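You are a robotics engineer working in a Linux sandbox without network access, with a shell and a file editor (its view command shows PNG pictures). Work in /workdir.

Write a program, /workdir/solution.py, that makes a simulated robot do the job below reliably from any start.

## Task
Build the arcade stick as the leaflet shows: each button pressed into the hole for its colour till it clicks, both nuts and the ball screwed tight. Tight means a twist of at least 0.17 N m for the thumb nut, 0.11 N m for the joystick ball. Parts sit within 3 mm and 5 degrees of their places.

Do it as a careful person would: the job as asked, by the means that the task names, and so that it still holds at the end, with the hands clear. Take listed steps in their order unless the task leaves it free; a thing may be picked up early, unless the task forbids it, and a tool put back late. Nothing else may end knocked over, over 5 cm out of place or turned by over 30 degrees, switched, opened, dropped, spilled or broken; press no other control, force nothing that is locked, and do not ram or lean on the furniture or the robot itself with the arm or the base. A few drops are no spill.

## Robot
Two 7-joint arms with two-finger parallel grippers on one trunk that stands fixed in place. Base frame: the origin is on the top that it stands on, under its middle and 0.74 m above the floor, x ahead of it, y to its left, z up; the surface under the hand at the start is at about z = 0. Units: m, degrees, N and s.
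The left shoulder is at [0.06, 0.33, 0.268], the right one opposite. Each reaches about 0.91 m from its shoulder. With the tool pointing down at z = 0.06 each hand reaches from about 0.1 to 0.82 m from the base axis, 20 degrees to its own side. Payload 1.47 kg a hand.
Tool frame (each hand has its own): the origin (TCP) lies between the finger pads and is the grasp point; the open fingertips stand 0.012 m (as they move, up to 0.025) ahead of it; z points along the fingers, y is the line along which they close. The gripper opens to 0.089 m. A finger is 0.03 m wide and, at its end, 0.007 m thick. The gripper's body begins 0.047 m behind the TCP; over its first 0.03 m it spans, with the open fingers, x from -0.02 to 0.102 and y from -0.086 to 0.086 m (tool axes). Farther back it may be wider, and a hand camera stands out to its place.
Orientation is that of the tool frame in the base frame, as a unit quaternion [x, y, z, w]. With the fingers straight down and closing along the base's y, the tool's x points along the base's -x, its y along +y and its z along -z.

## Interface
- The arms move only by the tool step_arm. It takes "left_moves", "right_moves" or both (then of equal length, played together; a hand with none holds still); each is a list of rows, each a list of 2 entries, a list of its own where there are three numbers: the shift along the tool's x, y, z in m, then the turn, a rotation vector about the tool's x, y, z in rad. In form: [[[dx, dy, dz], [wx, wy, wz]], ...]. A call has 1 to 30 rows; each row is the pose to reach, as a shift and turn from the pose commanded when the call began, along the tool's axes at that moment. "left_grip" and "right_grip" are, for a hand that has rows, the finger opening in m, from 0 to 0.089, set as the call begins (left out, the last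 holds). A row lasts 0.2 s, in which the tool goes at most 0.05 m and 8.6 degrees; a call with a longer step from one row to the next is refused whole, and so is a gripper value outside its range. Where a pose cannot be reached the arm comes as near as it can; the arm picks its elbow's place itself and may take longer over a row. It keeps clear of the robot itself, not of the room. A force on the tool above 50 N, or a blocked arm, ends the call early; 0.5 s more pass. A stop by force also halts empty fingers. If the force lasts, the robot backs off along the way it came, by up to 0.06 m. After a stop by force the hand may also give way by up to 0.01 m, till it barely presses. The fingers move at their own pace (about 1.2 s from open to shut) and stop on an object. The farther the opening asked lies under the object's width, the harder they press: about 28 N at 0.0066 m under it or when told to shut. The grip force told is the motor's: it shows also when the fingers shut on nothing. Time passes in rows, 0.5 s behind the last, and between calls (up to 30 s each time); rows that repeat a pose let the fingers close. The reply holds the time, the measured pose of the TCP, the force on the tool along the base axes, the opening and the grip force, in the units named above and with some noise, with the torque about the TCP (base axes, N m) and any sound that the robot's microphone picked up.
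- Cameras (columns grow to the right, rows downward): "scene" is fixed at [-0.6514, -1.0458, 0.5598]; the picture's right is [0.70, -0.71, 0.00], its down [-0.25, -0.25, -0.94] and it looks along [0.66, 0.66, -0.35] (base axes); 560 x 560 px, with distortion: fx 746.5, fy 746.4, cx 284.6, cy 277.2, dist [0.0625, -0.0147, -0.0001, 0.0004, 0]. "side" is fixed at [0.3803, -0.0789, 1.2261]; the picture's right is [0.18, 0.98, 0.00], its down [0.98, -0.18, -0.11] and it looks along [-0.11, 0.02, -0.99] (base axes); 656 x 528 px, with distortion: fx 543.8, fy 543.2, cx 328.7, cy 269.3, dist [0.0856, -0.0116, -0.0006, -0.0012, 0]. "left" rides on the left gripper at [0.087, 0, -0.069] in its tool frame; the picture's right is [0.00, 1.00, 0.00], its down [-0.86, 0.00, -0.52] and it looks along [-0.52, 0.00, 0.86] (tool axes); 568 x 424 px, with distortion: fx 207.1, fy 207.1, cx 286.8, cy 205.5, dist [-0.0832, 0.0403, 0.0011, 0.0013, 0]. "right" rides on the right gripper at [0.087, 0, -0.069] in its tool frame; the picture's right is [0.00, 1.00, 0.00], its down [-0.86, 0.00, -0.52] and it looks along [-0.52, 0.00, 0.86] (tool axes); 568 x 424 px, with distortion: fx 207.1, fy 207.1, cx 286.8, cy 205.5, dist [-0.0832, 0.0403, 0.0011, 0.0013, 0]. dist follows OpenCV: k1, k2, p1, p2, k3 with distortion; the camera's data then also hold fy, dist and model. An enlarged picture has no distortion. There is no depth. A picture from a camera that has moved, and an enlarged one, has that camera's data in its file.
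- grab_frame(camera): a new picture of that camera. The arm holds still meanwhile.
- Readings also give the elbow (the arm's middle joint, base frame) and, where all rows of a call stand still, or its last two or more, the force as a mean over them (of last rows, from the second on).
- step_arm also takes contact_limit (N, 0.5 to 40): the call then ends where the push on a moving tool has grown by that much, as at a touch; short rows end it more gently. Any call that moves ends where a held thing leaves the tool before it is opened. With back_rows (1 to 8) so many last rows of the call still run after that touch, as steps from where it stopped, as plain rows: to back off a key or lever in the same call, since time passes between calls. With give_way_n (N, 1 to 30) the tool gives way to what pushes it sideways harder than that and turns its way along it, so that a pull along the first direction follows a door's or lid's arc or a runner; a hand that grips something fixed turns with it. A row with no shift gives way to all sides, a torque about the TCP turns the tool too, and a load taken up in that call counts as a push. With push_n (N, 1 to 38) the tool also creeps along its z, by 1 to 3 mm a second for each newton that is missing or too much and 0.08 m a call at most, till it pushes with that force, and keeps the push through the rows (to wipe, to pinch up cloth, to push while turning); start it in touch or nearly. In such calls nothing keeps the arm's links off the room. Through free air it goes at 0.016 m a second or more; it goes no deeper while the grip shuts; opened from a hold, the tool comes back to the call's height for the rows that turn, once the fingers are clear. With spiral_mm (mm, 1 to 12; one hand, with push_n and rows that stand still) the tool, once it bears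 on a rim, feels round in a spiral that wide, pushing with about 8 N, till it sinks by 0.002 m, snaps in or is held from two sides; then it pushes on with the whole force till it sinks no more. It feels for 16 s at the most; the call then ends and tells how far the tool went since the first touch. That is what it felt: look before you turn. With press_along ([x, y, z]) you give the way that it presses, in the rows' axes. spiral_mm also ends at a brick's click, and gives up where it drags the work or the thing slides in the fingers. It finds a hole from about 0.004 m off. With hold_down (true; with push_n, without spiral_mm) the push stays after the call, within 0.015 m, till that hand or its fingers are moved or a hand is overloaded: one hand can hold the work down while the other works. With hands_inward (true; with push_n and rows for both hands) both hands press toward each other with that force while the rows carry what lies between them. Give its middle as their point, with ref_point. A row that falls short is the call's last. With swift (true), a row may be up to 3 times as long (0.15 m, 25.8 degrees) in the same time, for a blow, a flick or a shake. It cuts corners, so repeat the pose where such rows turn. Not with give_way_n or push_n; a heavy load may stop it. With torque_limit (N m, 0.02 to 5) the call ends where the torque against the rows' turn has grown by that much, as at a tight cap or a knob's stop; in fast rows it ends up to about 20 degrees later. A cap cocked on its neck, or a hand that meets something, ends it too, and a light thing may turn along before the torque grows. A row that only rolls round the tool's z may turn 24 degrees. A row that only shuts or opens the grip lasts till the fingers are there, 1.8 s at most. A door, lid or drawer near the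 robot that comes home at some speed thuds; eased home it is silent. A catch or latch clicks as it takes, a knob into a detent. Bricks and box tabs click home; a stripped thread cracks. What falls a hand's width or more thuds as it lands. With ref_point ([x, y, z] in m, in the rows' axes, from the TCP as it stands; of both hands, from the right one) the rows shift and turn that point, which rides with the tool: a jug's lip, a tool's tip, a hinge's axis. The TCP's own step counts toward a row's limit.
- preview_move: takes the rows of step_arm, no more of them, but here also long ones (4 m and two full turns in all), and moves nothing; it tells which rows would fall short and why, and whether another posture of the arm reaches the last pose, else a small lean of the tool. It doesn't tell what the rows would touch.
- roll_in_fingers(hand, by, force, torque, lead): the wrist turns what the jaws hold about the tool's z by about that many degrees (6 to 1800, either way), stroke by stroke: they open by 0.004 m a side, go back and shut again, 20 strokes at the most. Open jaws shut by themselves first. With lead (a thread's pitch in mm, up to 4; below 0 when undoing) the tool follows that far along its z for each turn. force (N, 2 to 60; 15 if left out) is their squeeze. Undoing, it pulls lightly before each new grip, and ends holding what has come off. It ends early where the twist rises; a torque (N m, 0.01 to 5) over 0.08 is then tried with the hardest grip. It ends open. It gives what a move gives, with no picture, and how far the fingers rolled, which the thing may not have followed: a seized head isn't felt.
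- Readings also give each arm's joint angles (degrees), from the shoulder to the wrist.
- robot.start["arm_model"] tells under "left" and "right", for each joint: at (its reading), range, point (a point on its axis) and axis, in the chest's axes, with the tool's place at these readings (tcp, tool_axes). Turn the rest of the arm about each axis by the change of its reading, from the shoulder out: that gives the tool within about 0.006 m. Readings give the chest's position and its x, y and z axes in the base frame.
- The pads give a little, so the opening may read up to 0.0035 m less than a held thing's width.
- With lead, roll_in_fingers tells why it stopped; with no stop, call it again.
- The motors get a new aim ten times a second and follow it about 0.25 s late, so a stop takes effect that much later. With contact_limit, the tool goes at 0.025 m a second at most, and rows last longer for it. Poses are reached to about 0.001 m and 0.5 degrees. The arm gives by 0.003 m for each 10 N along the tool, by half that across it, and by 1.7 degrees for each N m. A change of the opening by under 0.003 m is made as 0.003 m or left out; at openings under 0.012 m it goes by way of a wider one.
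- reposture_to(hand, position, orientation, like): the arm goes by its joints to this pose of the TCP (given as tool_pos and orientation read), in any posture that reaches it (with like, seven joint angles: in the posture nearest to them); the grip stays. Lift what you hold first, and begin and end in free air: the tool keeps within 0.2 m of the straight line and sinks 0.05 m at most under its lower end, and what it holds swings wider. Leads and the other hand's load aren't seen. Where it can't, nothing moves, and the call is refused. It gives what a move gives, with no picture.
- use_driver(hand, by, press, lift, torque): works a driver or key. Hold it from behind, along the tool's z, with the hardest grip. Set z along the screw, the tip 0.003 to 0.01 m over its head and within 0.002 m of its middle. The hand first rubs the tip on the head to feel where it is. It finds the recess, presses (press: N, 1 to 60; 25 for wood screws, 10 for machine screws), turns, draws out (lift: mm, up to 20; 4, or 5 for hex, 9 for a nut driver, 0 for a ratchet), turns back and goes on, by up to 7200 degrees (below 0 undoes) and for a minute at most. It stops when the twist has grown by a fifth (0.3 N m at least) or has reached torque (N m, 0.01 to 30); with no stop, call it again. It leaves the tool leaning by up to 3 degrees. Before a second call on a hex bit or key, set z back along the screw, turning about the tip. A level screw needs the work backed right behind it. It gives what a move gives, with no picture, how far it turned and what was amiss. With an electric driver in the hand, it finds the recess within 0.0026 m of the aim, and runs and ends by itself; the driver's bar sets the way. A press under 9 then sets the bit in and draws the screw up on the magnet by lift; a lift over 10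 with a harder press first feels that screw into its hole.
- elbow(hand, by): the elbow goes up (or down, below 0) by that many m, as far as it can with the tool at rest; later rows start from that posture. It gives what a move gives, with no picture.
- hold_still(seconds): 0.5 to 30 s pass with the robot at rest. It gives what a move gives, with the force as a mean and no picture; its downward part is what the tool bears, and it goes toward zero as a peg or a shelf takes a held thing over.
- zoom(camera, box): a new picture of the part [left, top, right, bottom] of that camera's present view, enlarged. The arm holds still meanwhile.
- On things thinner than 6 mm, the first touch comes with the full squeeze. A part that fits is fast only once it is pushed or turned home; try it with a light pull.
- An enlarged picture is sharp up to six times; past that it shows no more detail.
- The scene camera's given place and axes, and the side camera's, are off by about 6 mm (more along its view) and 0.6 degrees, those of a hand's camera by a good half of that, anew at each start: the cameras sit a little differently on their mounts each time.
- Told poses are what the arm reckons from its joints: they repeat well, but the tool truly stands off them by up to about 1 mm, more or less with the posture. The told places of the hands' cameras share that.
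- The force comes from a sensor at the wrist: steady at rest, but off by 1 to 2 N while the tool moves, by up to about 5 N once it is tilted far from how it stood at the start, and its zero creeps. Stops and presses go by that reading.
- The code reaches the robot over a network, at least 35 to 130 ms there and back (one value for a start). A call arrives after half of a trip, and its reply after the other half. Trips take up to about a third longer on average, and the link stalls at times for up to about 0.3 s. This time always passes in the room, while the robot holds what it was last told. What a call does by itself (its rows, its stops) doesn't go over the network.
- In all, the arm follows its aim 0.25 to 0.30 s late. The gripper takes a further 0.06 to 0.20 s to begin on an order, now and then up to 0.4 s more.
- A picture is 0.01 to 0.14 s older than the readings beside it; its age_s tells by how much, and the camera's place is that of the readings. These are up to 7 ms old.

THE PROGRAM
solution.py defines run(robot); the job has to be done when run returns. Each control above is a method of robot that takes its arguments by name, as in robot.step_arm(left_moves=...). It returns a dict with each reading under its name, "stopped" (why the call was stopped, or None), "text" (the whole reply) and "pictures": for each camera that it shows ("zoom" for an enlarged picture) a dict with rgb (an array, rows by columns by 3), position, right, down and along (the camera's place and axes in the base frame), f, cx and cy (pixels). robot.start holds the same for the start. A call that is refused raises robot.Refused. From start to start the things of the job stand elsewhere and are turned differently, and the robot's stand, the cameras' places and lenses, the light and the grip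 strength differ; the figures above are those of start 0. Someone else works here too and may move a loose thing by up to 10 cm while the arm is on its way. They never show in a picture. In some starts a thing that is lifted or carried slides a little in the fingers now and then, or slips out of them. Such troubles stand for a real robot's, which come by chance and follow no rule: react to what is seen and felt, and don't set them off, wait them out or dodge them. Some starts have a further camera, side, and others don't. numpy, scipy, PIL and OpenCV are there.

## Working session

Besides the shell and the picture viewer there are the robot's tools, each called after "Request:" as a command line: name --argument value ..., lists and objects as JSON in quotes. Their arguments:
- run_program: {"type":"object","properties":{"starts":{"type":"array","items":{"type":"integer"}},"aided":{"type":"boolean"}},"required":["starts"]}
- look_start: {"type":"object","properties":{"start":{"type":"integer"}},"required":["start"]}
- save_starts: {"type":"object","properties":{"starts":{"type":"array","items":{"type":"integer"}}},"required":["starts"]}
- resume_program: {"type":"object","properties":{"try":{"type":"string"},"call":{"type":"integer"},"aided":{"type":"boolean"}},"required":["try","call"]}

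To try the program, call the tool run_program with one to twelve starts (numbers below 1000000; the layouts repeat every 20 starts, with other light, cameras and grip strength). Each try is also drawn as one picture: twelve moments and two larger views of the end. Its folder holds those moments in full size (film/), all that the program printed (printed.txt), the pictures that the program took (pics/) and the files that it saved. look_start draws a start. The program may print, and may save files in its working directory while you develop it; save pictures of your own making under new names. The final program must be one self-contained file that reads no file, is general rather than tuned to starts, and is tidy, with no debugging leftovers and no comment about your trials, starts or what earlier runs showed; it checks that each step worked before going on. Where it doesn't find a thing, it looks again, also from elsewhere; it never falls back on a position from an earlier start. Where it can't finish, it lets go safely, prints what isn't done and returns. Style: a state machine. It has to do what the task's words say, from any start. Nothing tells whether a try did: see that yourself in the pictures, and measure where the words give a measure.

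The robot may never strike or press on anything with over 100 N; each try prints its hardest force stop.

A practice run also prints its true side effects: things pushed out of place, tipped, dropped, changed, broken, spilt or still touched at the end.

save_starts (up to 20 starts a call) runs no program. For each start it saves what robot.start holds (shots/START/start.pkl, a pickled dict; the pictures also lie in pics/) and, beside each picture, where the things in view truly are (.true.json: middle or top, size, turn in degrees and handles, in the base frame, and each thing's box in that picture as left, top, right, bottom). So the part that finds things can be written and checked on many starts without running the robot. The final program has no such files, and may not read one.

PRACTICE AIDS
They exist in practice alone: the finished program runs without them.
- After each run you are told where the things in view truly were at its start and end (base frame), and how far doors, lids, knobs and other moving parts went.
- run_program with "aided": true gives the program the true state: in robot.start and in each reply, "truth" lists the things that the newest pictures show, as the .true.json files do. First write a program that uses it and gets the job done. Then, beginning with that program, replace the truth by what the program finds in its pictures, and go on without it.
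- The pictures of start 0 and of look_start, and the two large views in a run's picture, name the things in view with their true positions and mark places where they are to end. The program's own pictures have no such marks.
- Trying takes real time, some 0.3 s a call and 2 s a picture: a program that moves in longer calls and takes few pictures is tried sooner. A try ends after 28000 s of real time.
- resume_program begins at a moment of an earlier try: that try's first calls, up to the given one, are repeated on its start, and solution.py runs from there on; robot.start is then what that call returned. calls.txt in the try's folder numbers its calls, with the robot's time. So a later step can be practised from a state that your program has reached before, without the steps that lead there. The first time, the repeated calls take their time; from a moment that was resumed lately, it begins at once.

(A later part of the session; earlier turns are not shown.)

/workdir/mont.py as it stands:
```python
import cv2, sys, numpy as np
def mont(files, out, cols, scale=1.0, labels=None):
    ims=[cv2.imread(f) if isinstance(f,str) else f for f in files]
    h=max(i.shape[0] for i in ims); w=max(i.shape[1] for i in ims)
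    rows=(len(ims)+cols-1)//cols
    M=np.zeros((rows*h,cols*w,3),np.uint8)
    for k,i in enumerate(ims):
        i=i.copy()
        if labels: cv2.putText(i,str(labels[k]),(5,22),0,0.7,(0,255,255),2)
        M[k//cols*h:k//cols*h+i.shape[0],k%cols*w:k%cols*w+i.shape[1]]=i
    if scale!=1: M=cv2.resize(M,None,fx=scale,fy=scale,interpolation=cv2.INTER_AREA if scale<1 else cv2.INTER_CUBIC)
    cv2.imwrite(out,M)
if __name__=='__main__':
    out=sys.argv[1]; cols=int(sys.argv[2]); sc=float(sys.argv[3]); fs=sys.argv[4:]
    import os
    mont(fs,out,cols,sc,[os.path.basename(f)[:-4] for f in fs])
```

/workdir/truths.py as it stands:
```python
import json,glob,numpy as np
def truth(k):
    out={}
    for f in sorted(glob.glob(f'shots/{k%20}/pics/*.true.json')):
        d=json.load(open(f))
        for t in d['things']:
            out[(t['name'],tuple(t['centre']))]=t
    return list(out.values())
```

```bash
cd /workdir; cat src/s5_scene.py src/s6_plan.py src/s7_pilot.py
```

```text
# ---------------------------------------------------------------- what stands where

LEVELS = np.array([0, 10, 20, 30, 40, 50, 65, 80, 100, 125, 150, 200]) * MM
ARM_BASE = [cylinder(0, 0, 130, 0, 15), cylinder(0, 0, 100, 0, 350), box(-75, 0, 70, 70, 0, 70)]
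POLE = [cylinder(0, 0, 110, 0, 15), box(-30, 0, 130, 60, 0, 70), cylinder(0, 0, 40, 0, 900)]
CASE_HULL = ([box(0, 0, 280, 160, 0, FLOOR_Z)] + POSTS + [cylinder(*at, 6, RIM_Z, STUD_Z) for at in STUDS_AT]
             + [box(137 * side, 0, 6, 160, 0, RIM_Z) for side in (1, -1)]
             + [box(0, 77 * side, 280, 6, 0, RIM_Z) for side in (1, -1)])


class Scene:
    """The case, the loose and the seated parts, and a bound on the height of everything else."""

    def __init__(self, bases):
        self.grid = Grid((-0.25, -1.1), (0.95, 1.1), 4 * MM)
        self.heights = np.full(self.grid.xy.shape[:2], LEVELS[-1])
        self.table = np.zeros(self.heights.shape, bool)
        self.room = None
        self.robot = [(Pose(base), ARM_BASE) for base in bases] + [(Pose(), POLE)]
        for body in self.robot:
            self.erase(*body)
        self.case = None
        self.loose = []
        self.seated = []

    def carve(self, view):
        """Nothing is higher than a ray that reaches the wood."""
        pixels = np.stack(np.meshgrid(*(np.arange(0, size, 4) + 1.5 for size in view.size)), axis=-1)
        clear = cv2.resize(np.uint8(view.sees(view.on_plane(pixels, 0))), view.size, interpolation=cv2.INTER_NEAREST)
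        wood = cv2.erode(np.uint8(wood_mask(view.rgb)) & cv2.erode(clear, disc(4)), disc(1))
        table = wood & (chroma(cv2.GaussianBlur(view.rgb, (0, 0), 1.5))[..., 1] > 0.003)
        for z in LEVELS:
            pixels = np.float32(view.project(self.grid.points(z)))
            free = cv2.remap(wood, pixels, None, cv2.INTER_NEAREST) > 0
            self.heights[free] = np.minimum(self.heights[free], z)
            if z == 0:
                self.table |= cv2.remap(table, pixels, None, cv2.INTER_NEAREST) > 0
        self.room = None

    def erase(self, pose, solids):
        """A known body takes the place of the heights round it."""
        local = pose.inverse()(self.grid.points(pose.p[2]))
        for solid in solids:
            self.heights[solid.covers(local, 20 * MM)] = 0
        self.room = None

    def add(self, part):
        self.loose = [other for other in self.loose if gap(other.pose.p, part.pose.p) > 15 * MM] + [part]
        self.erase(*part.body)

    def assembly(self):
        """The bodies of the parts in their seats."""
        return [(self.case @ part.pose, part.kind.hull) for part in self.seated]

    def bodies(self, but=None):
        return (self.robot + [(self.case, CASE_HULL)] + self.assembly()
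                + [part.body for part in self.loose if part is not but])

    def clearance(self, points, bodies):
        """How far each set of points, along the last but one axis, is from the bodies and from unknown things."""
        if self.room is None:
            self.room = np.dstack([cv2.distanceTransform(np.uint8(self.heights < z), cv2.DIST_L2, 3)
                                   for z in LEVELS[1:]]) * self.grid.step
        unknown = np.maximum(self.grid.read(self.room, points), points[..., 2:] - LEVELS[1:]).min(axis=-1)
        known = np.full(unknown.shape, 0.1)
        for pose, solids in bodies:
            near = np.linalg.norm(points[..., :2] - pose.p[:2], axis=-1) < 0.22
            local = pose.inverse()(points[near])
            for solid in solids:
                known[near] = np.minimum(known[near], solid.distance(local))
        return known.min(axis=-1), unknown.min(axis=-1)

    def free_places(self, radius):
        """Places on the bare table with that much room round them, and how much more they have."""
        free = self.table & (self.heights == 0)
        for pose, solids in self.bodies():
            local = pose.inverse()(self.grid.points(pose.p[2]))
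            for solid in solids:
                free &= ~solid.covers(local)
        room = cv2.distanceTransform(np.uint8(free), cv2.DIST_L2, 3)[::5, ::5] * self.grid.step - radius
        return self.grid.points()[::5, ::5][room > 0], room[room > 0]


# ---------------------------------------------------------------- which arm takes a part how, and by which way

PANEL_HOLE_PAIRS = [((-15, 5), (61, -20)), ((-15, 5), (23, -20)), ((-15, 5), (-15, -35)), ((-15, -35), (23, 20))]
RELAY_COST = 3.0
THREAD_STROKE = 160


@dataclass
class Grasp:
    """The tool's pose in the part's frame, and the fingers' opening round the part and on it."""
    tool: Pose
    opening: float
    width: float
    cost: float = 0.0
    can_seat: bool = True
    swing: float = 0.0


@dataclass
class Move:
    arm: Arm
    grasp: Grasp
    start: Pose
    goal: Pose
    cost: float
    seats: bool = True


def grasps(kind):
    if kind is PANEL:
        for pair in PANEL_HOLE_PAIRS:
            for a, b in (np.array(pair) * MM, np.array(pair[::-1]) * MM):
                span = gap(a, b)
                corner = tool_at([*(a + b) / 2, -10.5 * MM], heading(b - a) + 90, 45)
                tool = corner @ Pose([15 * MM, 0, -fingertips(span - 30 * MM)])
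                for swing in (0, 30, -30, 60, -60):
                    yield Grasp(tool, span - 9 * MM, span - 27 * MM, 0.05 / span + abs(swing) / 60, True, swing)
        return
    width, opening = kind.width * MM, kind.opening * MM
    for yaw in (0, 180) if kind is BOARD else (0,):
        for lean in (0, -30, 25):
            tips = max(kind.tips, 0.3 * abs(lean) + (4 if kind is BOARD else 1)) if lean else kind.tips
            tool = tool_at(UP * tips * MM, yaw, lean) @ Pose([0, 0, -fingertips(width)])
            yield Grasp(tool, opening, width, 0.5 * bool(lean), not lean)
    if kind is BOARD:
        for yaw in (90, 270):
            yield Grasp(tool_at(UP * (kind.tips * MM + fingertips(32 * MM)), yaw), 50 * MM, 32 * MM, 0.5)


def release_opening(kind, grasp):
    """Just wide enough to let go."""
    return grasp.opening - 3 * MM if kind is PANEL else grasp.width + (12 if kind in (BOARD, JOYSTICK) else 7) * MM


def ramp(value, scale):
    return max(0.0, value / scale) ** 2


class Planner:
    def __init__(self, arms, scene):
        self.arms, self.scene = arms, scene
        self.failed = []

    def other(self, arm):
        return next(other for other in self.arms if other is not arm)

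    def distance_cost(self, arm, point):
        radius, apart = gap(point, arm.base), gap(point, self.other(arm).base)
        return ramp(0.22 - radius, 0.05) + ramp(0.125 - radius, 0.004) + ramp(radius - 0.55, 0.06) + ramp(0.26 - apart, 0.035)

    def strain(self, arm, tool, swing):
        """How awkward a pose is for an arm."""
        wrist = tool([0, 0, -0.2])
        cost = self.distance_cost(arm, wrist)
        q = None if cost > 12 else arm.chain.posture(tool, swing)
        if q is None:
            return np.inf
        tried = [difference(tool, pose) for who, pose in self.failed if who is arm]
        return cost + turned_over(q) + (q[6] / 150) ** 4 + sum(4.0 for distance, angle in tried if distance < 25 * MM and angle < 20)

    def best_turn(self, arm, kind, grasp, pose, bodies, turn=None):
        """The cost and the best of the poses that are the same to the part; turn is the hand's wanted turn."""
        poses = [pose @ flat(0, 0, 0, yaw) for yaw in range(0, 360, kind.symmetry)]
        tools = [pose @ grasp.tool for pose in poses]
        skin = gripper_skin(grasp.opening)
        known, unknown = self.scene.clearance(np.array([tool(skin) for tool in tools]), bodies)
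        costs = 4 * np.exp(-known / (3 * MM)) + 4 * np.exp(-unknown / (12 * MM))
        if turn is not None:
            costs += [((arm.bearing(tool)[2] - turn) / 20) ** 2 for tool in tools]
        best = (np.inf, pose)
        for k in np.argsort(costs):
            if costs[k] < best[0]:
                best = min(best, (costs[k] + self.strain(arm, tools[k], grasp.swing), poses[k]), key=lambda entry: entry[0])
        return best

    def moves(self, part, goal, seats, arms):
        """The ways of bringing a part to goal in one grip."""
        kind, bodies = part.kind, self.scene.bodies(but=part)
        for arm in arms:
            for grasp in grasps(kind):
                if seats and not grasp.can_seat:
                    continue
                first, start = self.best_turn(arm, kind, grasp, part.pose, bodies)
                if np.isfinite(first):
                    slim = replace(grasp, opening=release_opening(kind, grasp))
                    turn = THREAD_STROKE / 2 if seats and kind in TIGHT else None
                    second, end = self.best_turn(arm, kind, slim, goal, bodies, turn)
                    if np.isfinite(second) and (kind is not PANEL or self.same_posture(arm, grasp, start, end)):
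                        yield Move(arm, grasp, start, end, first + second + grasp.cost, seats)

    @staticmethod
    def same_posture(arm, grasp, start, end):
        """Whether the wrist needn't turn over between the two."""
        a, b = (arm.chain.posture(pose @ grasp.tool, grasp.swing) for pose in (start, end))
        return abs(a[2] - b[2]) < 20 and abs(a[4] - b[4]) < 130 and abs(a[6] - b[6]) < 170

    def rest_for(self, part, arm, then):
        """A free place where arm can put the part down and then can take it up."""
        size = np.linalg.norm(part.kind.skin()[:, :2], axis=1).max()
        places, room = self.scene.free_places(size + 20 * MM)
        costs = [self.distance_cost(arm, place) + self.distance_cost(then, place) + ramp(0.05 - spare, 0.03)
                 + gap(place, part.pose.p) + gap(place, self.scene.case.p) for place, spare in zip(places, room)]
        return flat(*places[np.argmin(costs)], self.scene.case.yaw) if costs else None

    def rest_near(self, part, arm, grasp):
        """A free place and turn for putting down a part that is in the hand."""
        rest = self.rest_for(part, arm, arm) or part.pose
        return self.best_turn(arm, part.kind, grasp, rest, self.scene.bodies())[1]

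    def plan(self, part, seat):
        """The best next move for a part on its way to its seat."""
        options = list(self.moves(part, seat, True, self.arms))
        if part.kind is not PANEL and min((move.cost for move in options), default=np.inf) > RELAY_COST:
            then = min(self.arms, key=lambda arm: self.distance_cost(arm, seat.p))
            for arm in self.arms:
                rest = self.rest_for(part, arm, then)
                if rest is None:
                    continue
                moved = Part(part.kind, rest)
                onward = min((move.cost for move in self.moves(moved, seat, True, [then])), default=np.inf)
                for move in self.moves(part, rest, False, [arm]):
                    move.cost += RELAY_COST + onward
                    options.append(move)
        return min((move for move in options if np.isfinite(move.cost)), key=lambda move: move.cost, default=None)

    def route(self, arm, start, end, skin, bodies):
        """Poses that lead round the arm's base from start to end, with these points clear of everything."""
        direct = self.raised(self.sweep(arm, start, end, 0.0, 1.0), skin, bodies)
        detour = self.raised(self.sweep(arm, start, end, 0.26, 0.40), skin, bodies)
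        peaks = [max(pose.p[2] for pose in path) for path in (direct, detour)]
        return (direct if peaks[0] < peaks[1] + 30 * MM else detour) + [end]

    def sweep(self, arm, start, end, inner, outer):
        """In or out to a ring between these radii, round it, and on to end; a leaning tool turns the short way."""
        (azimuth0, radius0, turn0), (azimuth1, radius1, turn1) = arm.bearing(start), arm.bearing(end)
        if start.R[2, 2] > -0.8:
            turn1 = turn0 + azimuth0 - azimuth1 + wrap(tool_yaw(end) - tool_yaw(start))
        leans = [Pose(R=about_z(-tool_yaw(pose)) @ pose.R) for pose in (start, end)]
        ring0, ring1 = np.clip([radius0, radius1], inner, outer)
        knots = np.array([[azimuth0, radius0, turn0, 0], [azimuth0, ring0, turn0, 0],
                          [azimuth1, ring1, turn1, 1], [azimuth1, radius1, turn1, 1]])
        poses = [start]
        for a, b in zip(knots, knots[1:]):
            change = np.abs(b - a)
            count = int(np.ceil(max(change[0] / 3, change[1] / 0.025, (change[0] + change[2]) / 8, 3 * change[3])))
            for azimuth, radius, turn, share in np.linspace(a, b, count + 1)[1:]:
                place = arm.polar(azimuth, radius, start.p[2] + (end.p[2] - start.p[2]) * share).p
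                poses.append(Pose(place, about_z(azimuth + 180 + turn) @ between(*leans, share).R))
        return poses

    def raised(self, poses, skin, bodies):
        """The poses, lifted over all that is in the way and over any loose part that may have been moved there."""
        points = np.array([pose(skin) for pose in poses])
        floor = max((part.skin()[:, 2].max() for part in self.scene.loose), default=0.0) + 10 * MM
        lift = np.maximum(floor - points[..., 2].min(axis=1), 0)
        blocked = np.ones(len(poses), bool)
        for _ in range(14):
            known, unknown = self.scene.clearance(points[blocked] + (lift[blocked, None] * UP)[:, None], bodies)
            blocked[blocked] = (known < 12 * MM) | (unknown < 15 * MM)
            if not blocked.any():
                break
            lift[blocked] += 10 * MM
        heights = np.array([pose.p[2] for pose in poses]) + lift
        apart = np.maximum(np.abs(np.arange(len(poses))[:, None] - np.arange(len(poses))) - 1, 0)
        heights = (heights - 15 * MM * apart).max(axis=1)
        return [pose.raised(height - pose.p[2]) for pose, height in zip(poses, heights)]


# ---------------------------------------------------------------- getting about and looking round

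HUB_Z = 0.2
LOOKOUT_Z = 0.33


class Pilot:
    """Takes one hand at a time from place to place, while the other waits aside."""

    def __init__(self, planner):
        self.planner, self.scene = planner, planner.scene

    @staticmethod
    def hub(arm, tool):
        """A pose high over the table, near the tool's, where the arm can change its posture."""
        azimuth, radius, _ = arm.bearing(tool)
        return Pose(arm.polar(azimuth, np.clip(radius, 0.26, 0.42), max(tool.p[2], HUB_Z)).p, tool.R)

    def route(self, arm, start, end, load=None):
        """load is a held part and the tool's pose in its frame."""
        skin, part = gripper_skin(arm.width), None
        if load is not None:
            part, grip = load
            skin = np.concatenate([skin, grip.inverse()(part.kind.skin())])
        return self.planner.route(arm, start, end, skin, self.scene.bodies(but=part))

    def withdraw(self, arm, load=None):
        """Up and in to where the arm can change its posture."""
        hub = self.hub(arm, arm.aim)
        if arm.aim.p[2] < HUB_Z - 5 * MM or gap(arm.aim.p, arm.base) > 0.43:
            if gap(arm.aim.p, arm.base) < 0.26:
                hub = arm.aim.raised(hub.p[2] - arm.aim.p[2])
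            if not arm.glide(self.route(arm, arm.aim, hub, load), speed=0.2) and not arm.reply["stopped"]:
                arm.raise_elbow()
                arm.glide(self.route(arm, arm.aim, hub, load), speed=0.2)
        if arm.aim.p[2] < HUB_Z - 30 * MM:
            raise Trouble(f"the {arm.name} hand does not get clear")

    def park(self, arm):
        if not arm.parked:
            self.withdraw(arm)
            beside_case = 0.0 if self.scene.case is None else self.scene.case.p[1] + 0.12
            azimuth = -65 if arm.name == "right" else np.degrees(np.arcsin(np.clip(beside_case / 0.38, -0.1, 0.95)))
            arm.reposture(arm.polar(azimuth, 0.38, LOOKOUT_Z))
            arm.parked = True

    def wake(self, arm):
        self.park(self.planner.other(arm))
        arm.parked = False

    def visit(self, arm, lookout, at_once=False):
        """Goes to a pose high over the table; tells whether the arm got there."""
        self.wake(arm)
        if not at_once:
            self.withdraw(arm)
        try:
            arm.reposture(lookout)
        except Trouble:
            return False
        return True

    def travel(self, arm, target, height, swing=0, load=None):
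        """Goes to that height over target, in a posture that gets down to it. A load is carried low if it can be."""
        self.wake(arm)
        if load is not None and self.follow(arm, target, height, load):
            return
        self.withdraw(arm, load)
        hub = self.hub(arm, target)
        ways = [(hub, arm.chain.posture(hub, swing))]
        posture = arm.chain.posture(target, swing)
        if posture is not None and turned_over(posture):
            ways.insert(0, (target.raised(HUB_Z - target.p[2]), posture))
        for hub, posture in ways:
            try:
                arm.reposture(hub, posture)
            except Trouble:
                if load is not None and not arm.holds:
                    raise
                continue
            if self.follow(arm, target, height, load):
                return
        raise Trouble(f"the {arm.name} arm finds no way to its place")

    def follow(self, arm, target, height, load):
        path = self.route(arm, arm.aim, target.raised(height), load)
        if not arm.can_follow(path + [target]):
            return False
        arm.move(*path, speed=0.2 if load is None else 0.12)
        return True


class Scout:
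    """Finds the parts and the leaflet's colour plan, and enters them in the scene."""

    def __init__(self, pilot):
        self.pilot, self.scene, self.arms = pilot, pilot.scene, pilot.planner.arms
        self.hues = None
        self.dismissed = []

    def lookouts(self, arm, radius=0.36, turn=0, lean=22):
        side = 1 if arm.name == "left" else -1
        poses = [arm.polar(side * azimuth, radius, LOOKOUT_Z, turn, lean) for azimuth in range(-75, 101, 25)]
        return [pose for pose in poses if abs(pose.p[1] - self.scene.case.p[1]) < 0.6]

    def lacks(self, kind):
        return sum(part.kind is kind for part in self.scene.loose + self.scene.seated) < KIT[kind]

    def notice(self, arm, view, near=None):
        """Looks closer at whatever is new in the view: if it may be a missing part, or lies near that place."""
        for kind, find in ((PANEL, find_panel), (BOARD, find_board)):
            if self.lacks(kind):
                fit = find(view)
                if fit.support > 0.6:
                    zoom = arm.zoom(fit.pose(kind.skin()), 8 * MM)
                    fit = best_fit(kind.model, either_way(fit.pose), [zoom], lying_freedom(kind), 3 * MM)
                    self.scene.add(Part(kind, fit.pose))
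        for corners in leaflet_plans(view) if self.hues is None else []:
            self.hues = self.hues or read_plan(arm.zoom(corners, 8 * MM))
        large = [part.body for part in self.scene.loose if part.kind in (PANEL, BOARD)]
        for hue, place, area in blobs(view, self.scene.robot + [(self.scene.case, [CASE])] + large):
            wanted = any(kind.hue == hue and self.lacks(kind) for kind in KIT)
            if (wanted or near is not None and gap(place, near) < 0.1) and self.is_new(hue, place):
                part = identify(hue, place, area, arm.zoom(place, (65 if area > 2000 else 40) * MM))
                if part is None:
                    self.dismissed.append(place)
                else:
                    self.scene.add(part)

    def is_new(self, hue, place):
        known = any(part.kind.hue == hue and gap(part.pose.p, place) < (35 if part.kind is JOYSTICK else 20) * MM
                    for part in self.scene.loose)
        in_reach = place[0] > -0.08 and min(gap(place, arm.base) for arm in self.arms) < 0.72
        return in_reach and not known and sum(gap(place, other) < 15 * MM for other in self.dismissed) < 3

    def look_from(self, arm, lookout):
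        if self.pilot.visit(arm, lookout):
            view = arm.look()
            self.scene.carve(view)
            self.notice(arm, view)

    def search(self, found, near):
        """Looks from more and more places, first at what lies round near, till found() holds."""
        self.dismissed = []
        for radius, turn, lean in ((0.36, 0, 22), (0.30, 0, 0), (0.40, 90, 0), (0.40, -90, 0), (0.42, 180, 15)):
            for arm in sorted(self.arms, key=lambda arm: gap(arm.base, near)):
                for lookout in sorted(self.lookouts(arm, radius, turn, lean), key=lambda pose: gap(pose.p, near)):
                    self.look_from(arm, lookout)
                    if found():
                        return True
        return False
```

```bash
cd /workdir; cat src/s4_see.py; cat dev.py; cat build.py; cat off.py
```

```text
# ---------------------------------------------------------------- finding things in pictures

class Grid:
    """Square cells on the table; rows run along y and columns along x."""

    def __init__(self, low, high, step):
        self.low, self.step = np.array(low[:2], float), step
        self.xy = np.stack(np.meshgrid(*(np.arange(a, b, step) for a, b in zip(low[:2], high[:2]))), axis=-1)

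    def points(self, z=0.0):
        return np.dstack([self.xy, np.full(self.xy.shape[:2], z)])

    def place(self, column, row):
        return self.low + np.array([column, row]) * self.step

    def picture(self, view, z):
        """What the view shows of the level plane at height z, and which cells it sees."""
        points = self.points(z)
        return view.colours(view.project(points)), view.sees(points)

    def read(self, image, points):
        cell = np.round((points[..., :2] - self.low) / self.step).astype(int)
        return image[np.clip(cell[..., 1], 0, len(image) - 1), np.clip(cell[..., 0], 0, image.shape[1] - 1)]


def disc(radius):
    return cv2.getStructuringElement(cv2.MORPH_ELLIPSE, (2 * int(radius) + 1,) * 2)


def find_case(view, near=None):
    """The empty case, by the black rails and pocket on its floor."""
    centre, reach = (view.pose.p, 0.42) if near is None else (near.p, 0.17)
    grid = Grid(centre - reach, centre + reach, 2 * MM)
    rgb, seen = grid.picture(view, 11 * MM)
    lines = cv2.morphologyEx(np.log(rgb.mean(axis=-1) + 8), cv2.MORPH_BLACKHAT, disc(4))
    lines = cv2.GaussianBlur(np.minimum(lines, 0.6) * seen, (0, 0), 1.2)
    cells = Grid((-0.124, -0.124), (0.125, 0.125), grid.step).points()
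    best = (-1.0, None)
    for yaw in np.arange(0, 360, 3) if near is None else near.yaw + np.arange(-3, 4, 1.5):
        local = cells @ about_z(yaw)
        black = POCKET.covers(local) & ~POCKET_INSIDE.covers(local) | RAILS[0].covers(local) | RAILS[1].covers(local)
        floor = np.float32(CASE_INSIDE.covers(local, -14 * MM))
        pattern = cv2.GaussianBlur(np.float32(black), (0, 0), 1.2)
        pattern = (pattern - np.average(pattern, weights=floor)) * floor
        energy = cv2.matchTemplate(lines ** 2, floor, cv2.TM_CCORR) + 5
        score = cv2.matchTemplate(lines, pattern / np.linalg.norm(pattern), cv2.TM_CCORR) / np.sqrt(energy)
        _, top, _, cell = cv2.minMaxLoc(score)
        if top > best[0]:
            best = (top, flat(*grid.place(*cell) - cells[0, 0, :2], 0, yaw))
    fit = fit_model(case_model, best[1], [view], freedom((6, 6, 10), (0, 0, 4)))
    return fit.pose if fit.support > 0.75 and fit.count > 150 else None


def measure_mount(views, near):
    """The camera's offset on its mount and the case's pose, from views of the case from all sides."""
    seen = [(view, find_case(view, near)) for view in views]
    seen = [(view, pose) for view, pose in seen if pose is not None]
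    if len(seen) < 4:
        raise Trouble("the case is not seen from enough sides")
    equations = np.concatenate([np.hstack([-view.told.R, np.eye(3)[:, :2]]) for view, _ in seen])
    x = np.linalg.lstsq(equations, np.concatenate([pose.p for _, pose in seen]), rcond=None)[0]
    fit = fit_model(case_model, flat(*x[3:], 0, seen[0][1].yaw), [view for view, _ in seen],
                    freedom((5, 5, 0), (0, 0, 3)), 2.5 * MM, mount=np.concatenate([x[:3], np.zeros(3)]))
    if fit.support < 0.7:
        raise Trouble("the views of the case don't agree")
    return fit.mount, fit.pose


def table_gains(views, case):
    """The gains that give the table round the case its standard colour."""
    grid = Grid(case.p - [0.15, 0.35, 0], case.p + [0.25, 0.35, 0], 5 * MM)
    rgb = np.concatenate([rgb[seen] for rgb, seen in (grid.picture(view, 0.0) for view in views)])
    r, g, b = rgb.T
    wood = rgb[(r > g) & (g > b) & (b < 0.75 * r) & (r > 60)]
    shares = np.median(wood / wood.mean(axis=1, keepdims=True), axis=0)
    return TABLE_RGB / (shares * np.median(wood))


def patches(view, hue, z, radius=0.45):
    """The outlines, as rectangles (pose, length, width), of what has this hue in the plane at height z."""
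    grid = Grid(view.pose.p - radius, view.pose.p + radius, 2 * MM)
    rgb, seen = grid.picture(view, z)
    mask = cv2.morphologyEx(np.uint8(hue_masks(rgb)[hue] & seen), cv2.MORPH_OPEN, disc(2))
    found = []
    for outline in cv2.findContours(mask, cv2.RETR_EXTERNAL, cv2.CHAIN_APPROX_SIMPLE)[0]:
        centre, (a, b), angle = cv2.minAreaRect(outline)
        found.append((flat(*grid.place(*centre), z, angle + 90 * (b > a)), max(a, b) * grid.step, min(a, b) * grid.step))
    return found


def best_fit(model, guesses, views, sigma, reach):
    return max((fit_model(model, guess, views, sigma, reach) for guess in guesses), key=lambda fit: fit.count,
               default=Fit(Pose(), 0.0, 0))


def either_way(pose):
    return [pose, pose @ flat(0, 0, 0, 180)]


def lying_freedom(kind):
    """How far a part at rest may be from where it is thought to be."""
    if kind is BOARD:
        return freedom((5, 5, 5), (5, 5, 3))
    return freedom((5, 5, 3), (0, 0, 0 if kind in SMALL_KINDS else 4))


def find_panel(view):
    guesses = [guess for pose, length, width in patches(view, "navy", 28 * MM)
               if 0.25 < length < 0.31 and 0.14 < width < 0.18 for guess in either_way(pose)]
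    return best_fit(panel_model, guesses, [view], freedom((8, 8, 5), (0, 0, 5)), 8 * MM)


def find_board(view):
    guesses = [guess for pose, length, width in patches(view, "green", 8 * MM)
               if 0.125 < length < 0.165 and 0.06 < width < 0.09 for guess in either_way(pose)]
    return best_fit(board_model, guesses, [view], freedom((8, 8, 8), (8, 8, 5)), 8 * MM)


def woodiness(rgb):
    """Above zero for wood and below it for paper, metal and plastic; glare cools both."""
    return chroma(rgb)[..., 0] - 0.2 + 0.00065 * rgb.mean(axis=-1)


def wood_mask(rgb):
    rough = cv2.morphologyEx(np.log(rgb.mean(axis=-1) + 8), cv2.MORPH_GRADIENT, disc(2)) > 0.3
    rgb = cv2.GaussianBlur(rgb, (0, 0), 0.8)
    return (woodiness(rgb) > 0.01) & np.all(np.abs(chroma(rgb)) < [0.36, 0.04], axis=-1) & ~rough


def blobs(view, bodies, radius=0.42):
    """Patches of one hue amid wood that are not these bodies, as (hue, place, area in square mm)."""
    grid = Grid(view.pose.p - radius, view.pose.p + radius, 2 * MM)
    rgb, seen = grid.picture(view, 15 * MM)
    free = seen & ~behind(grid.points(15 * MM), view.pose.p, bodies)
    masks = hue_masks(rgb)
    plain = masks["grey"] | masks["wood"]
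    masks["wood"] = plain & (woodiness(rgb) > 0)
    masks["grey"] = plain & ~masks["wood"]
    for hue in ("orange", "teal", "purple", "red", "grey"):
        count, labels, stats, centres = cv2.connectedComponentsWithStats(
            cv2.morphologyEx(np.uint8(masks[hue] & free), cv2.MORPH_OPEN, disc(2)))
        for k in range(1, count):
            area = stats[k, cv2.CC_STAT_AREA] * 4
            if not {"red": 100, "grey": 250}.get(hue, 500) < area < (5000 if hue == "grey" else 2000):
                continue
            blob = np.uint8(labels == k)
            ring = cv2.dilate(blob, disc(6)) > cv2.dilate(blob, disc(2))
            if seen[ring].mean() > 0.9 and masks["wood"][ring].mean() > 0.4:
                yield hue, np.append(grid.place(*centres[k]), 15 * MM), area


def identify(hue, place, area, view):
    """The part that an enlarged view shows at a blob, or None."""
    kinds = [JOYSTICK] if area > 2000 else [kind for kind in SMALL_KINDS if kind.hue == hue]
    found = []
    for kind in kinds:
        for rest in kind.rests:
            middle = {THUMB_NUT: 13, DUST_WASHER: 2, JOYSTICK: 25}.get(kind, 17)
            foot = view.on_plane(view.project(place), (rest + middle) * MM)[:2]
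            for yaw in range(0, 90, 15) if kind is JOYSTICK else [0]:
                sigma = freedom((6, 6, 2), (0, 0, 10 if kind is JOYSTICK else 0))
                fit = fit_model(kind.model, flat(*foot, rest * MM, yaw), [view], sigma, 6 * MM)
                found.append((fit.support * (fit.count > 20), Part(kind, fit.pose)))
    support, part = max(found, key=lambda entry: entry[0])
    return part if support > 0.65 else None


def leaflet_plans(view):
    """The corners of each dark patch with teal in it that may be the leaflet's plan of the panel."""
    level = view.rgb.mean(axis=-1)
    dark_print = (level < 0.5 * cv2.morphologyEx(level, cv2.MORPH_CLOSE, np.ones((71, 71)))) & (woodiness(view.rgb) < 0)
    teal = hue_masks(view.rgb)["teal"]
    mask = cv2.morphologyEx(np.uint8(dark_print | teal), cv2.MORPH_OPEN, disc(1))
    for outline in cv2.findContours(mask, cv2.RETR_EXTERNAL, cv2.CHAIN_APPROX_SIMPLE)[0]:
        x, y, width, height = cv2.boundingRect(outline)
        corners = view.on_plane(cv2.boxPoints(cv2.minAreaRect(outline)), 50 * MM)
        if (cv2.contourArea(outline) > 1000 and teal[y:y + height, x:x + width].sum() > 10
                and gap(corners[0], corners[2]) < 0.25 and view.sees(corners).all()):
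            yield corners


def read_plan(view):
    """The hues of the buttons, in the order of BUTTONS_AT, from an enlarged view of the plan; or None."""
    level = np.uint8(np.clip(cv2.GaussianBlur(view.rgb, (0, 0), 1.5).mean(axis=-1), 0, 255))
    mask = cv2.morphologyEx(cv2.threshold(level, 0, 1, cv2.THRESH_BINARY_INV | cv2.THRESH_OTSU)[1], cv2.MORPH_OPEN, disc(5))
    plate = np.float32([[-140, 80], [140, 80], [140, -80], [-140, -80]])
    ring = Cylinder(0, 0, 12, 0, 0, 12).rim()[0]
    spots = np.float32([ring + at for at in [SHAFT_AT, START_AT] + BUTTONS_AT])
    for outline in cv2.findContours(mask, cv2.RETR_EXTERNAL, cv2.CHAIN_APPROX_SIMPLE)[0]:
        hull = cv2.convexHull(outline)
        quad = np.float32(cv2.approxPolyDP(hull, 0.04 * cv2.arcLength(hull, True), True)[:, 0])
        for turn in range(4) if len(quad) == 4 else []:
            pixels = cv2.perspectiveTransform(spots, cv2.getPerspectiveTransform(plate, np.roll(quad, turn, axis=0)))
            masks = hue_masks(view.colours(pixels))
            hues = [next((hue for hue in masks if masks[hue][k].mean() > 0.8), None) for k in range(len(spots))]
            if hues[:2] == ["red", "red"] and all(hues.count(hue) == 2 for hue in BUTTONS):
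                return hues[2:]
    return None


# ---- development wrapper (not part of the final program)
import pickle, base64, zlib, traceback, io, sys, time
STATE = None
class Logged:
    def __init__(s, robot):
        s._r = robot; s.Refused = robot.Refused; s.start = dict(robot.start); s.n = 0; s.f = open('log.txt', 'w'); s.t = s.start.get('t', 0)
        if STATE:
            first = STATE['start']; s.n = STATE['call']
            s.start = {**first, **{k: v for k, v in s.start.items() if k != 'pictures'}, 'pictures': first['pictures']}
        global LOG; LOG = s
    def note(s, *a):
        print(*a, file=s.f); s.f.flush()
    def __getattr__(s, name):
        def call(**k):
            s.n += 1
            h = k.get('hand') or k.get('camera') or ('left' if 'left_moves' in k else 'right')
            opts = ' '.join(f"{a.replace('left_', '').replace('right_', '').replace('contact_limit', 'lim')}={round(b, 4) if isinstance(b, float) else b}" for a, b in k.items() if a not in ('hand', 'camera', 'left_moves', 'right_moves', 'position', 'orientation', 'like', 'box'))
            try: r = getattr(s._r, name)(**k)
            except s.Refused as e:
                s.note(f'#{s.n} {name} {h} REFUSED {e}'); raise
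            s.t = r.get('t', s.t)
            if name in ('grab_frame', 'zoom'):
                p = dict(r['pictures']['zoom' if name == 'zoom' else h]); del p['rgb']; p['hand'] = h; p['width'] = s.last[h+'_width']
                s.note(f'#{s.n} {name[:4]} {h[0]}')
                PICS[s.n] = p
                cv2.imwrite(f'p{s.n:04d}.jpg', r['pictures']['zoom' if name == 'zoom' else h]['rgb'][..., ::-1], [cv2.IMWRITE_JPEG_QUALITY, 97, cv2.IMWRITE_JPEG_SAMPLING_FACTOR, cv2.IMWRITE_JPEG_SAMPLING_FACTOR_444])
                return r
            extra = [l for l in r['text'].split('\n') if not l.startswith(('left_', 'right_', 'chest', 't:', 'stops so far', 'left joints', 'right joints'))]
            if h+'_tool_pos' in r:
                s.last = r
                f = lambda v, d: ','.join(f'{x:.{d}f}' for x in v)
                s.note(f"#{s.n} {s.t:.0f}s {name[:4]} {h[0]} {opts} p {f(np.array(r[h+'_tool_pos'])*1e3, 1)} q {f(r[h+'_joint angles'], 0)} F {f(r[h+'_ft_force'], 0)} w {r[h+'_width']*1e3:.1f}/{r[h+'_finger_force']:.0f}", *[e.replace('the force on the tool changed by as much as was asked', 'TOUCH').split('; the commanded pose')[0] for e in (extra or [r['stopped'] or ''])])
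            else: s.note(f'#{s.n} {name[:4]} {h[0]}', *[e for e in extra if 'every row is in reach' not in e])
            return r
        return call
PICS = {}
def note(*a): LOG.note('>>', *a)
np.set_printoptions(suppress=True)
def mm(p): return np.round(np.asarray(p)*1e3, 1)
def show(T): return f'{mm(T.p)} yaw {T.yaw:.1f} tilt {T.tilt:.1f}'
_fit_model = fit_model
def fit_model(model, guess, views, *a, **k):
    f = _fit_model(model, guess, views, *a, **k); who = sys._getframe(1).f_code.co_name
    who = sys._getframe(3).f_code.co_name if who == '<genexpr>' else who
    if who not in ('identify', 'find_board', 'find_panel', 'find_case', 'lying_poses'):
        name = next((kind.name for kind in KIT if kind.model is model), 'case')
        note(f' fit {who} {name} {show(f.pose)} moved {mm(guess.inverse()(f.pose.p))} sup {f.support:.2f} n {f.count}')
    return f
_add = Scene.add
def add(self, part):
    note(' add', part.kind.name, show(part.pose)); _add(self, part)
Scene.add = add
class Saver(pickle.Pickler):
    def persistent_id(s, o):
        if isinstance(o, Kind): return ('kind', o.name)
        if isinstance(o, type) and o.__module__ == __name__ and globals().get(o.__name__) is o: return ('g', o.__name__)
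        if isinstance(o, Logged): return ('robot',)
        if isinstance(o, View): return ('lens', next(a.name for a in JOB.arms if a.lens is o))
        if isinstance(o, Grid): return ('grid',)
        if any(o is a.reply for a in JOB.arms): return ('reply',)
        if o is JOB.scene.room and o is not None: return ('none',)
class Loader(pickle.Unpickler):
    def persistent_load(s, i):
        return {'kind': lambda: next(k for k in KIT if k.name == i[1]), 'g': lambda: globals()[i[1]], 'robot': lambda: LOG, 'none': lambda: None, 'reply': lambda: LOG.start,
                'lens': lambda: View(LOG.start['pictures'][i[1]], OPEN), 'grid': lambda: Scene([]).grid}[i[0]]()
def logged_state(name, method):
    def state(self):
        extra = ''
        if name == 'approach': extra = f'{self.kind.name} {self.arm.name} cost {self.move.cost:.1f} seats {self.move.seats} swing {self.move.grasp.swing} from {show(self.move.start)} to {show(self.move.goal)}'
        if name in ('press', 'thread', 'check', 'recover', 'tighten') and self.grip is not None: extra = f'foot {mm(self.target.inverse()(self.held.p))}'
        LOG.note(f'== {name.upper()} after #{LOG.n} {extra}')
        b = io.BytesIO(); Saver(b).dump(self); open(f'state{LOG.n:04d}.pkl', 'wb').write(zlib.compress(b.getvalue(), 1)) if name in ('choose', 'align', 'recover', 'tighten', 'approach', 'insert', 'press', 'thread', 'pick', 'search') and not SAVED.get(LOG.n) else None
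        SAVED[LOG.n] = SAVED.get(LOG.n) or name in ('choose', 'recover')
        try: return method(self)
        except Trouble as e: LOG.note('!! TROUBLE', name, e); raise
    return state
SAVED = {}
for _s in State:
    if hasattr(Job, _s.name.lower()): setattr(Job, _s.name.lower(), logged_state(_s.name.lower(), getattr(Job, _s.name.lower())))
def run(robot):
    global JOB
    r = Logged(robot); r.last = r.start
    if not STATE:
        st = {k: v for k, v in robot.start.items() if k != 'truth'}; st['pictures'] = {h: {**st['pictures'][h], 'rgb': st['pictures'][h]['rgb']*0} for h in ('left', 'right')}
        open('start.pkl', 'wb').write(zlib.compress(pickle.dumps(st)))
    try:
        if STATE: JOB = Loader(io.BytesIO(zlib.decompress(STATE['state']))).load()
        else: JOB = Job(r)
        HOOK(JOB)
        JOB.run()
    except Exception: print(traceback.format_exc()[-900:]); r.note(traceback.format_exc())
    finally:
        pickle.dump(PICS, open('pics.pkl', 'wb'))
        pickle.dump(({a.name: (a.mount, a.gains) for a in JOB.arms}, (JOB.scene.case.p, JOB.scene.case.R)), open('cal.pkl', 'wb'))
        print(f'calls {r.n} time {r.t:.0f}s cpu {time.process_time():.0f}s hues', JOB.scout.hues)
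def HOOK(job): pass
"""build.py dev|final [run_dir call [hook.py]]: concatenates the sources into solution.py"""
import sys,glob,pickle,base64,zlib,os
mode=sys.argv[1]
hooks=[a for a in sys.argv[2:] if a.endswith('.py')]; args=[a for a in sys.argv[2:] if not a.endswith('.py')]
s=''.join(open(f).read() for f in sorted(glob.glob('src/s*.py'))+([] if mode=='final' else ['dev.py'])+hooks)
if args:
    d=args[0].rstrip('/'); st={'call':int(args[1])}
    first=sorted(glob.glob('runs/*_start'+d.split('_start')[1]+'/start.pkl'))[-1]
    st['start']=pickle.loads(zlib.decompress(open(first,'rb').read()))
    st['state']=open(f'{d}/state{int(args[1]):04d}.pkl','rb').read()
    s=s.replace('STATE = None','STATE = pickle.loads(zlib.decompress(base64.b64decode(%r)))'%base64.b64encode(zlib.compress(pickle.dumps(st))))
open('solution.py','w').write(s); compile(s,'solution.py','exec'); print(len(s.split('\n')),'lines')
from scipy.optimize import least_squares
import json,glob,os,pickle,zlib,re,io
for f in sorted(glob.glob('src/s*.py')): exec(compile(open(f).read(),f,'exec'))
from mont import mont
from truths import truth
def bgr(rgb): return np.clip(rgb,0,255).astype(np.uint8)[...,::-1].copy()
def draw(view,pose,groups,reach=1e-3,blockers=(),s=2):
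    im=cv2.resize(bgr(view.rgb),None,fx=s,fy=s,interpolation=cv2.INTER_CUBIC)
    m=match_edges(view,pose,groups,reach,blockers)
    for p,q,f in zip(view.project(pose(m.points)),m.pixels,m.found):
        cv2.circle(im,tuple(np.int32(((p+.5)*s-.5)*16)),20,(0,255,255),-1,cv2.LINE_AA,4)
        if f: cv2.circle(im,tuple(np.int32(((q+.5)*s-.5)*16)),14,(255,0,255),-1,cv2.LINE_AA,4)
    return im
def dfit(view,kind,pose,reach=1e-3,blockers=(),s=1):
    model=kind.model if isinstance(kind,Kind) else kind
    return draw(view,pose,model(pose.inverse()(view.pose.p)),reach,blockers,s)
C20={k:Pose(*v) for k,v in pickle.load(open('my/cases20.pkl','rb')).items()}
_s=pickle.load(open('shots/5/start.pkl','rb')); _chest=Pose(_s['chest position'],np.array(_s['chest axes']).T)
ch={h:Chain(_s['arm_model'][h],_chest) for h in('left','right')}
_P={}
def rpic(run,n):
    if run not in _P: _P[run]=pickle.load(open(f'runs/{run}/pics.pkl','rb'))
    p=dict(_P[run][n]); f=glob.glob(f'runs/{run}/p{n:04d}.*')[0]; p['rgb']=cv2.imread(f)[...,::-1].copy(); return p
def cal(run):
    c,p=pickle.load(open(f'runs/{run}/cal.pkl','rb')); return {h:c[h][0] for h in c},{h:c[h][1] for h in c},Pose(*p)
def cview(run,n):
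    M,G,_=cal(run); p=rpic(run,n); return View(p,p['width'],M[p['hand']],G[p['hand']])
def mm(p): return np.round(np.asarray(p)*1e3,2)
def show(T): return f'{mm(T.p)} yaw {T.yaw:.2f} tilt {T.tilt:.2f}'
np.set_printoptions(suppress=True,linewidth=170)
def dims(make,p0,views,pose,free=(1,1,.3),reach=(3,2,1.2,.8),prior=3.):
    """fit shape parameters p (mm) and the place; make(p) -> model"""
    x=np.r_[p0,0,0,0].astype(float); n=len(p0); x0=x.copy()
    for r in reach:
        P=pose.shifted(x[n:]*MM); eyes=[P.inverse()(v.pose.p) for v in views]
        ms=[match_edges(v,P,make(x[:n])(e),r*MM) for v,e in zip(views,eyes)]
        def err(y):
            Q=pose.shifted(y[n:]*MM); out=[]
            for v,e,m in zip(views,eyes,ms):
                pts=np.concatenate([g.points for g in make(y[:n])(e)])
                if len(pts)<=m.index.max(): return np.full(N,1e3)
                out.append((np.sum((v.project(Q(pts[m.index]))-m.pixels)*m.normals,1)/m.scale*1e3)[m.found]/.1)
            return np.concatenate(out+[(y[:n]-x0[:n])/prior,y[n:]/np.array(free)/3])
        N=sum(m.found.sum() for m in ms)+len(x)
        x=least_squares(err,x,loss='soft_l1',diff_step=None).x
    return x[:n].round(2),pose.shifted(x[n:]*MM),np.median(np.abs(err(x)))*.1
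class Fake:
    class Refused(Exception): pass
def job_at(run,n):
    st=pickle.loads(zlib.decompress(open(sorted(glob.glob('runs/*_start'+run.split('_start')[1]+'/start.pkl'))[-1],'rb').read())); r=Fake(); r.start=st
    class L(pickle.Unpickler):
        def persistent_load(s,i):
            return {'kind':lambda:next(k for k in KIT if k.name==i[1]),'g':lambda:globals()[i[1]],'robot':lambda:r,'none':lambda:None,'reply':lambda:st,'lens':lambda:View(st['pictures'][i[1]],OPEN),'grid':lambda:Scene([]).grid}[i[0]]()
    return L(io.BytesIO(zlib.decompress(open(f'runs/{run}/state{n:04d}.pkl','rb').read()))).load()
```

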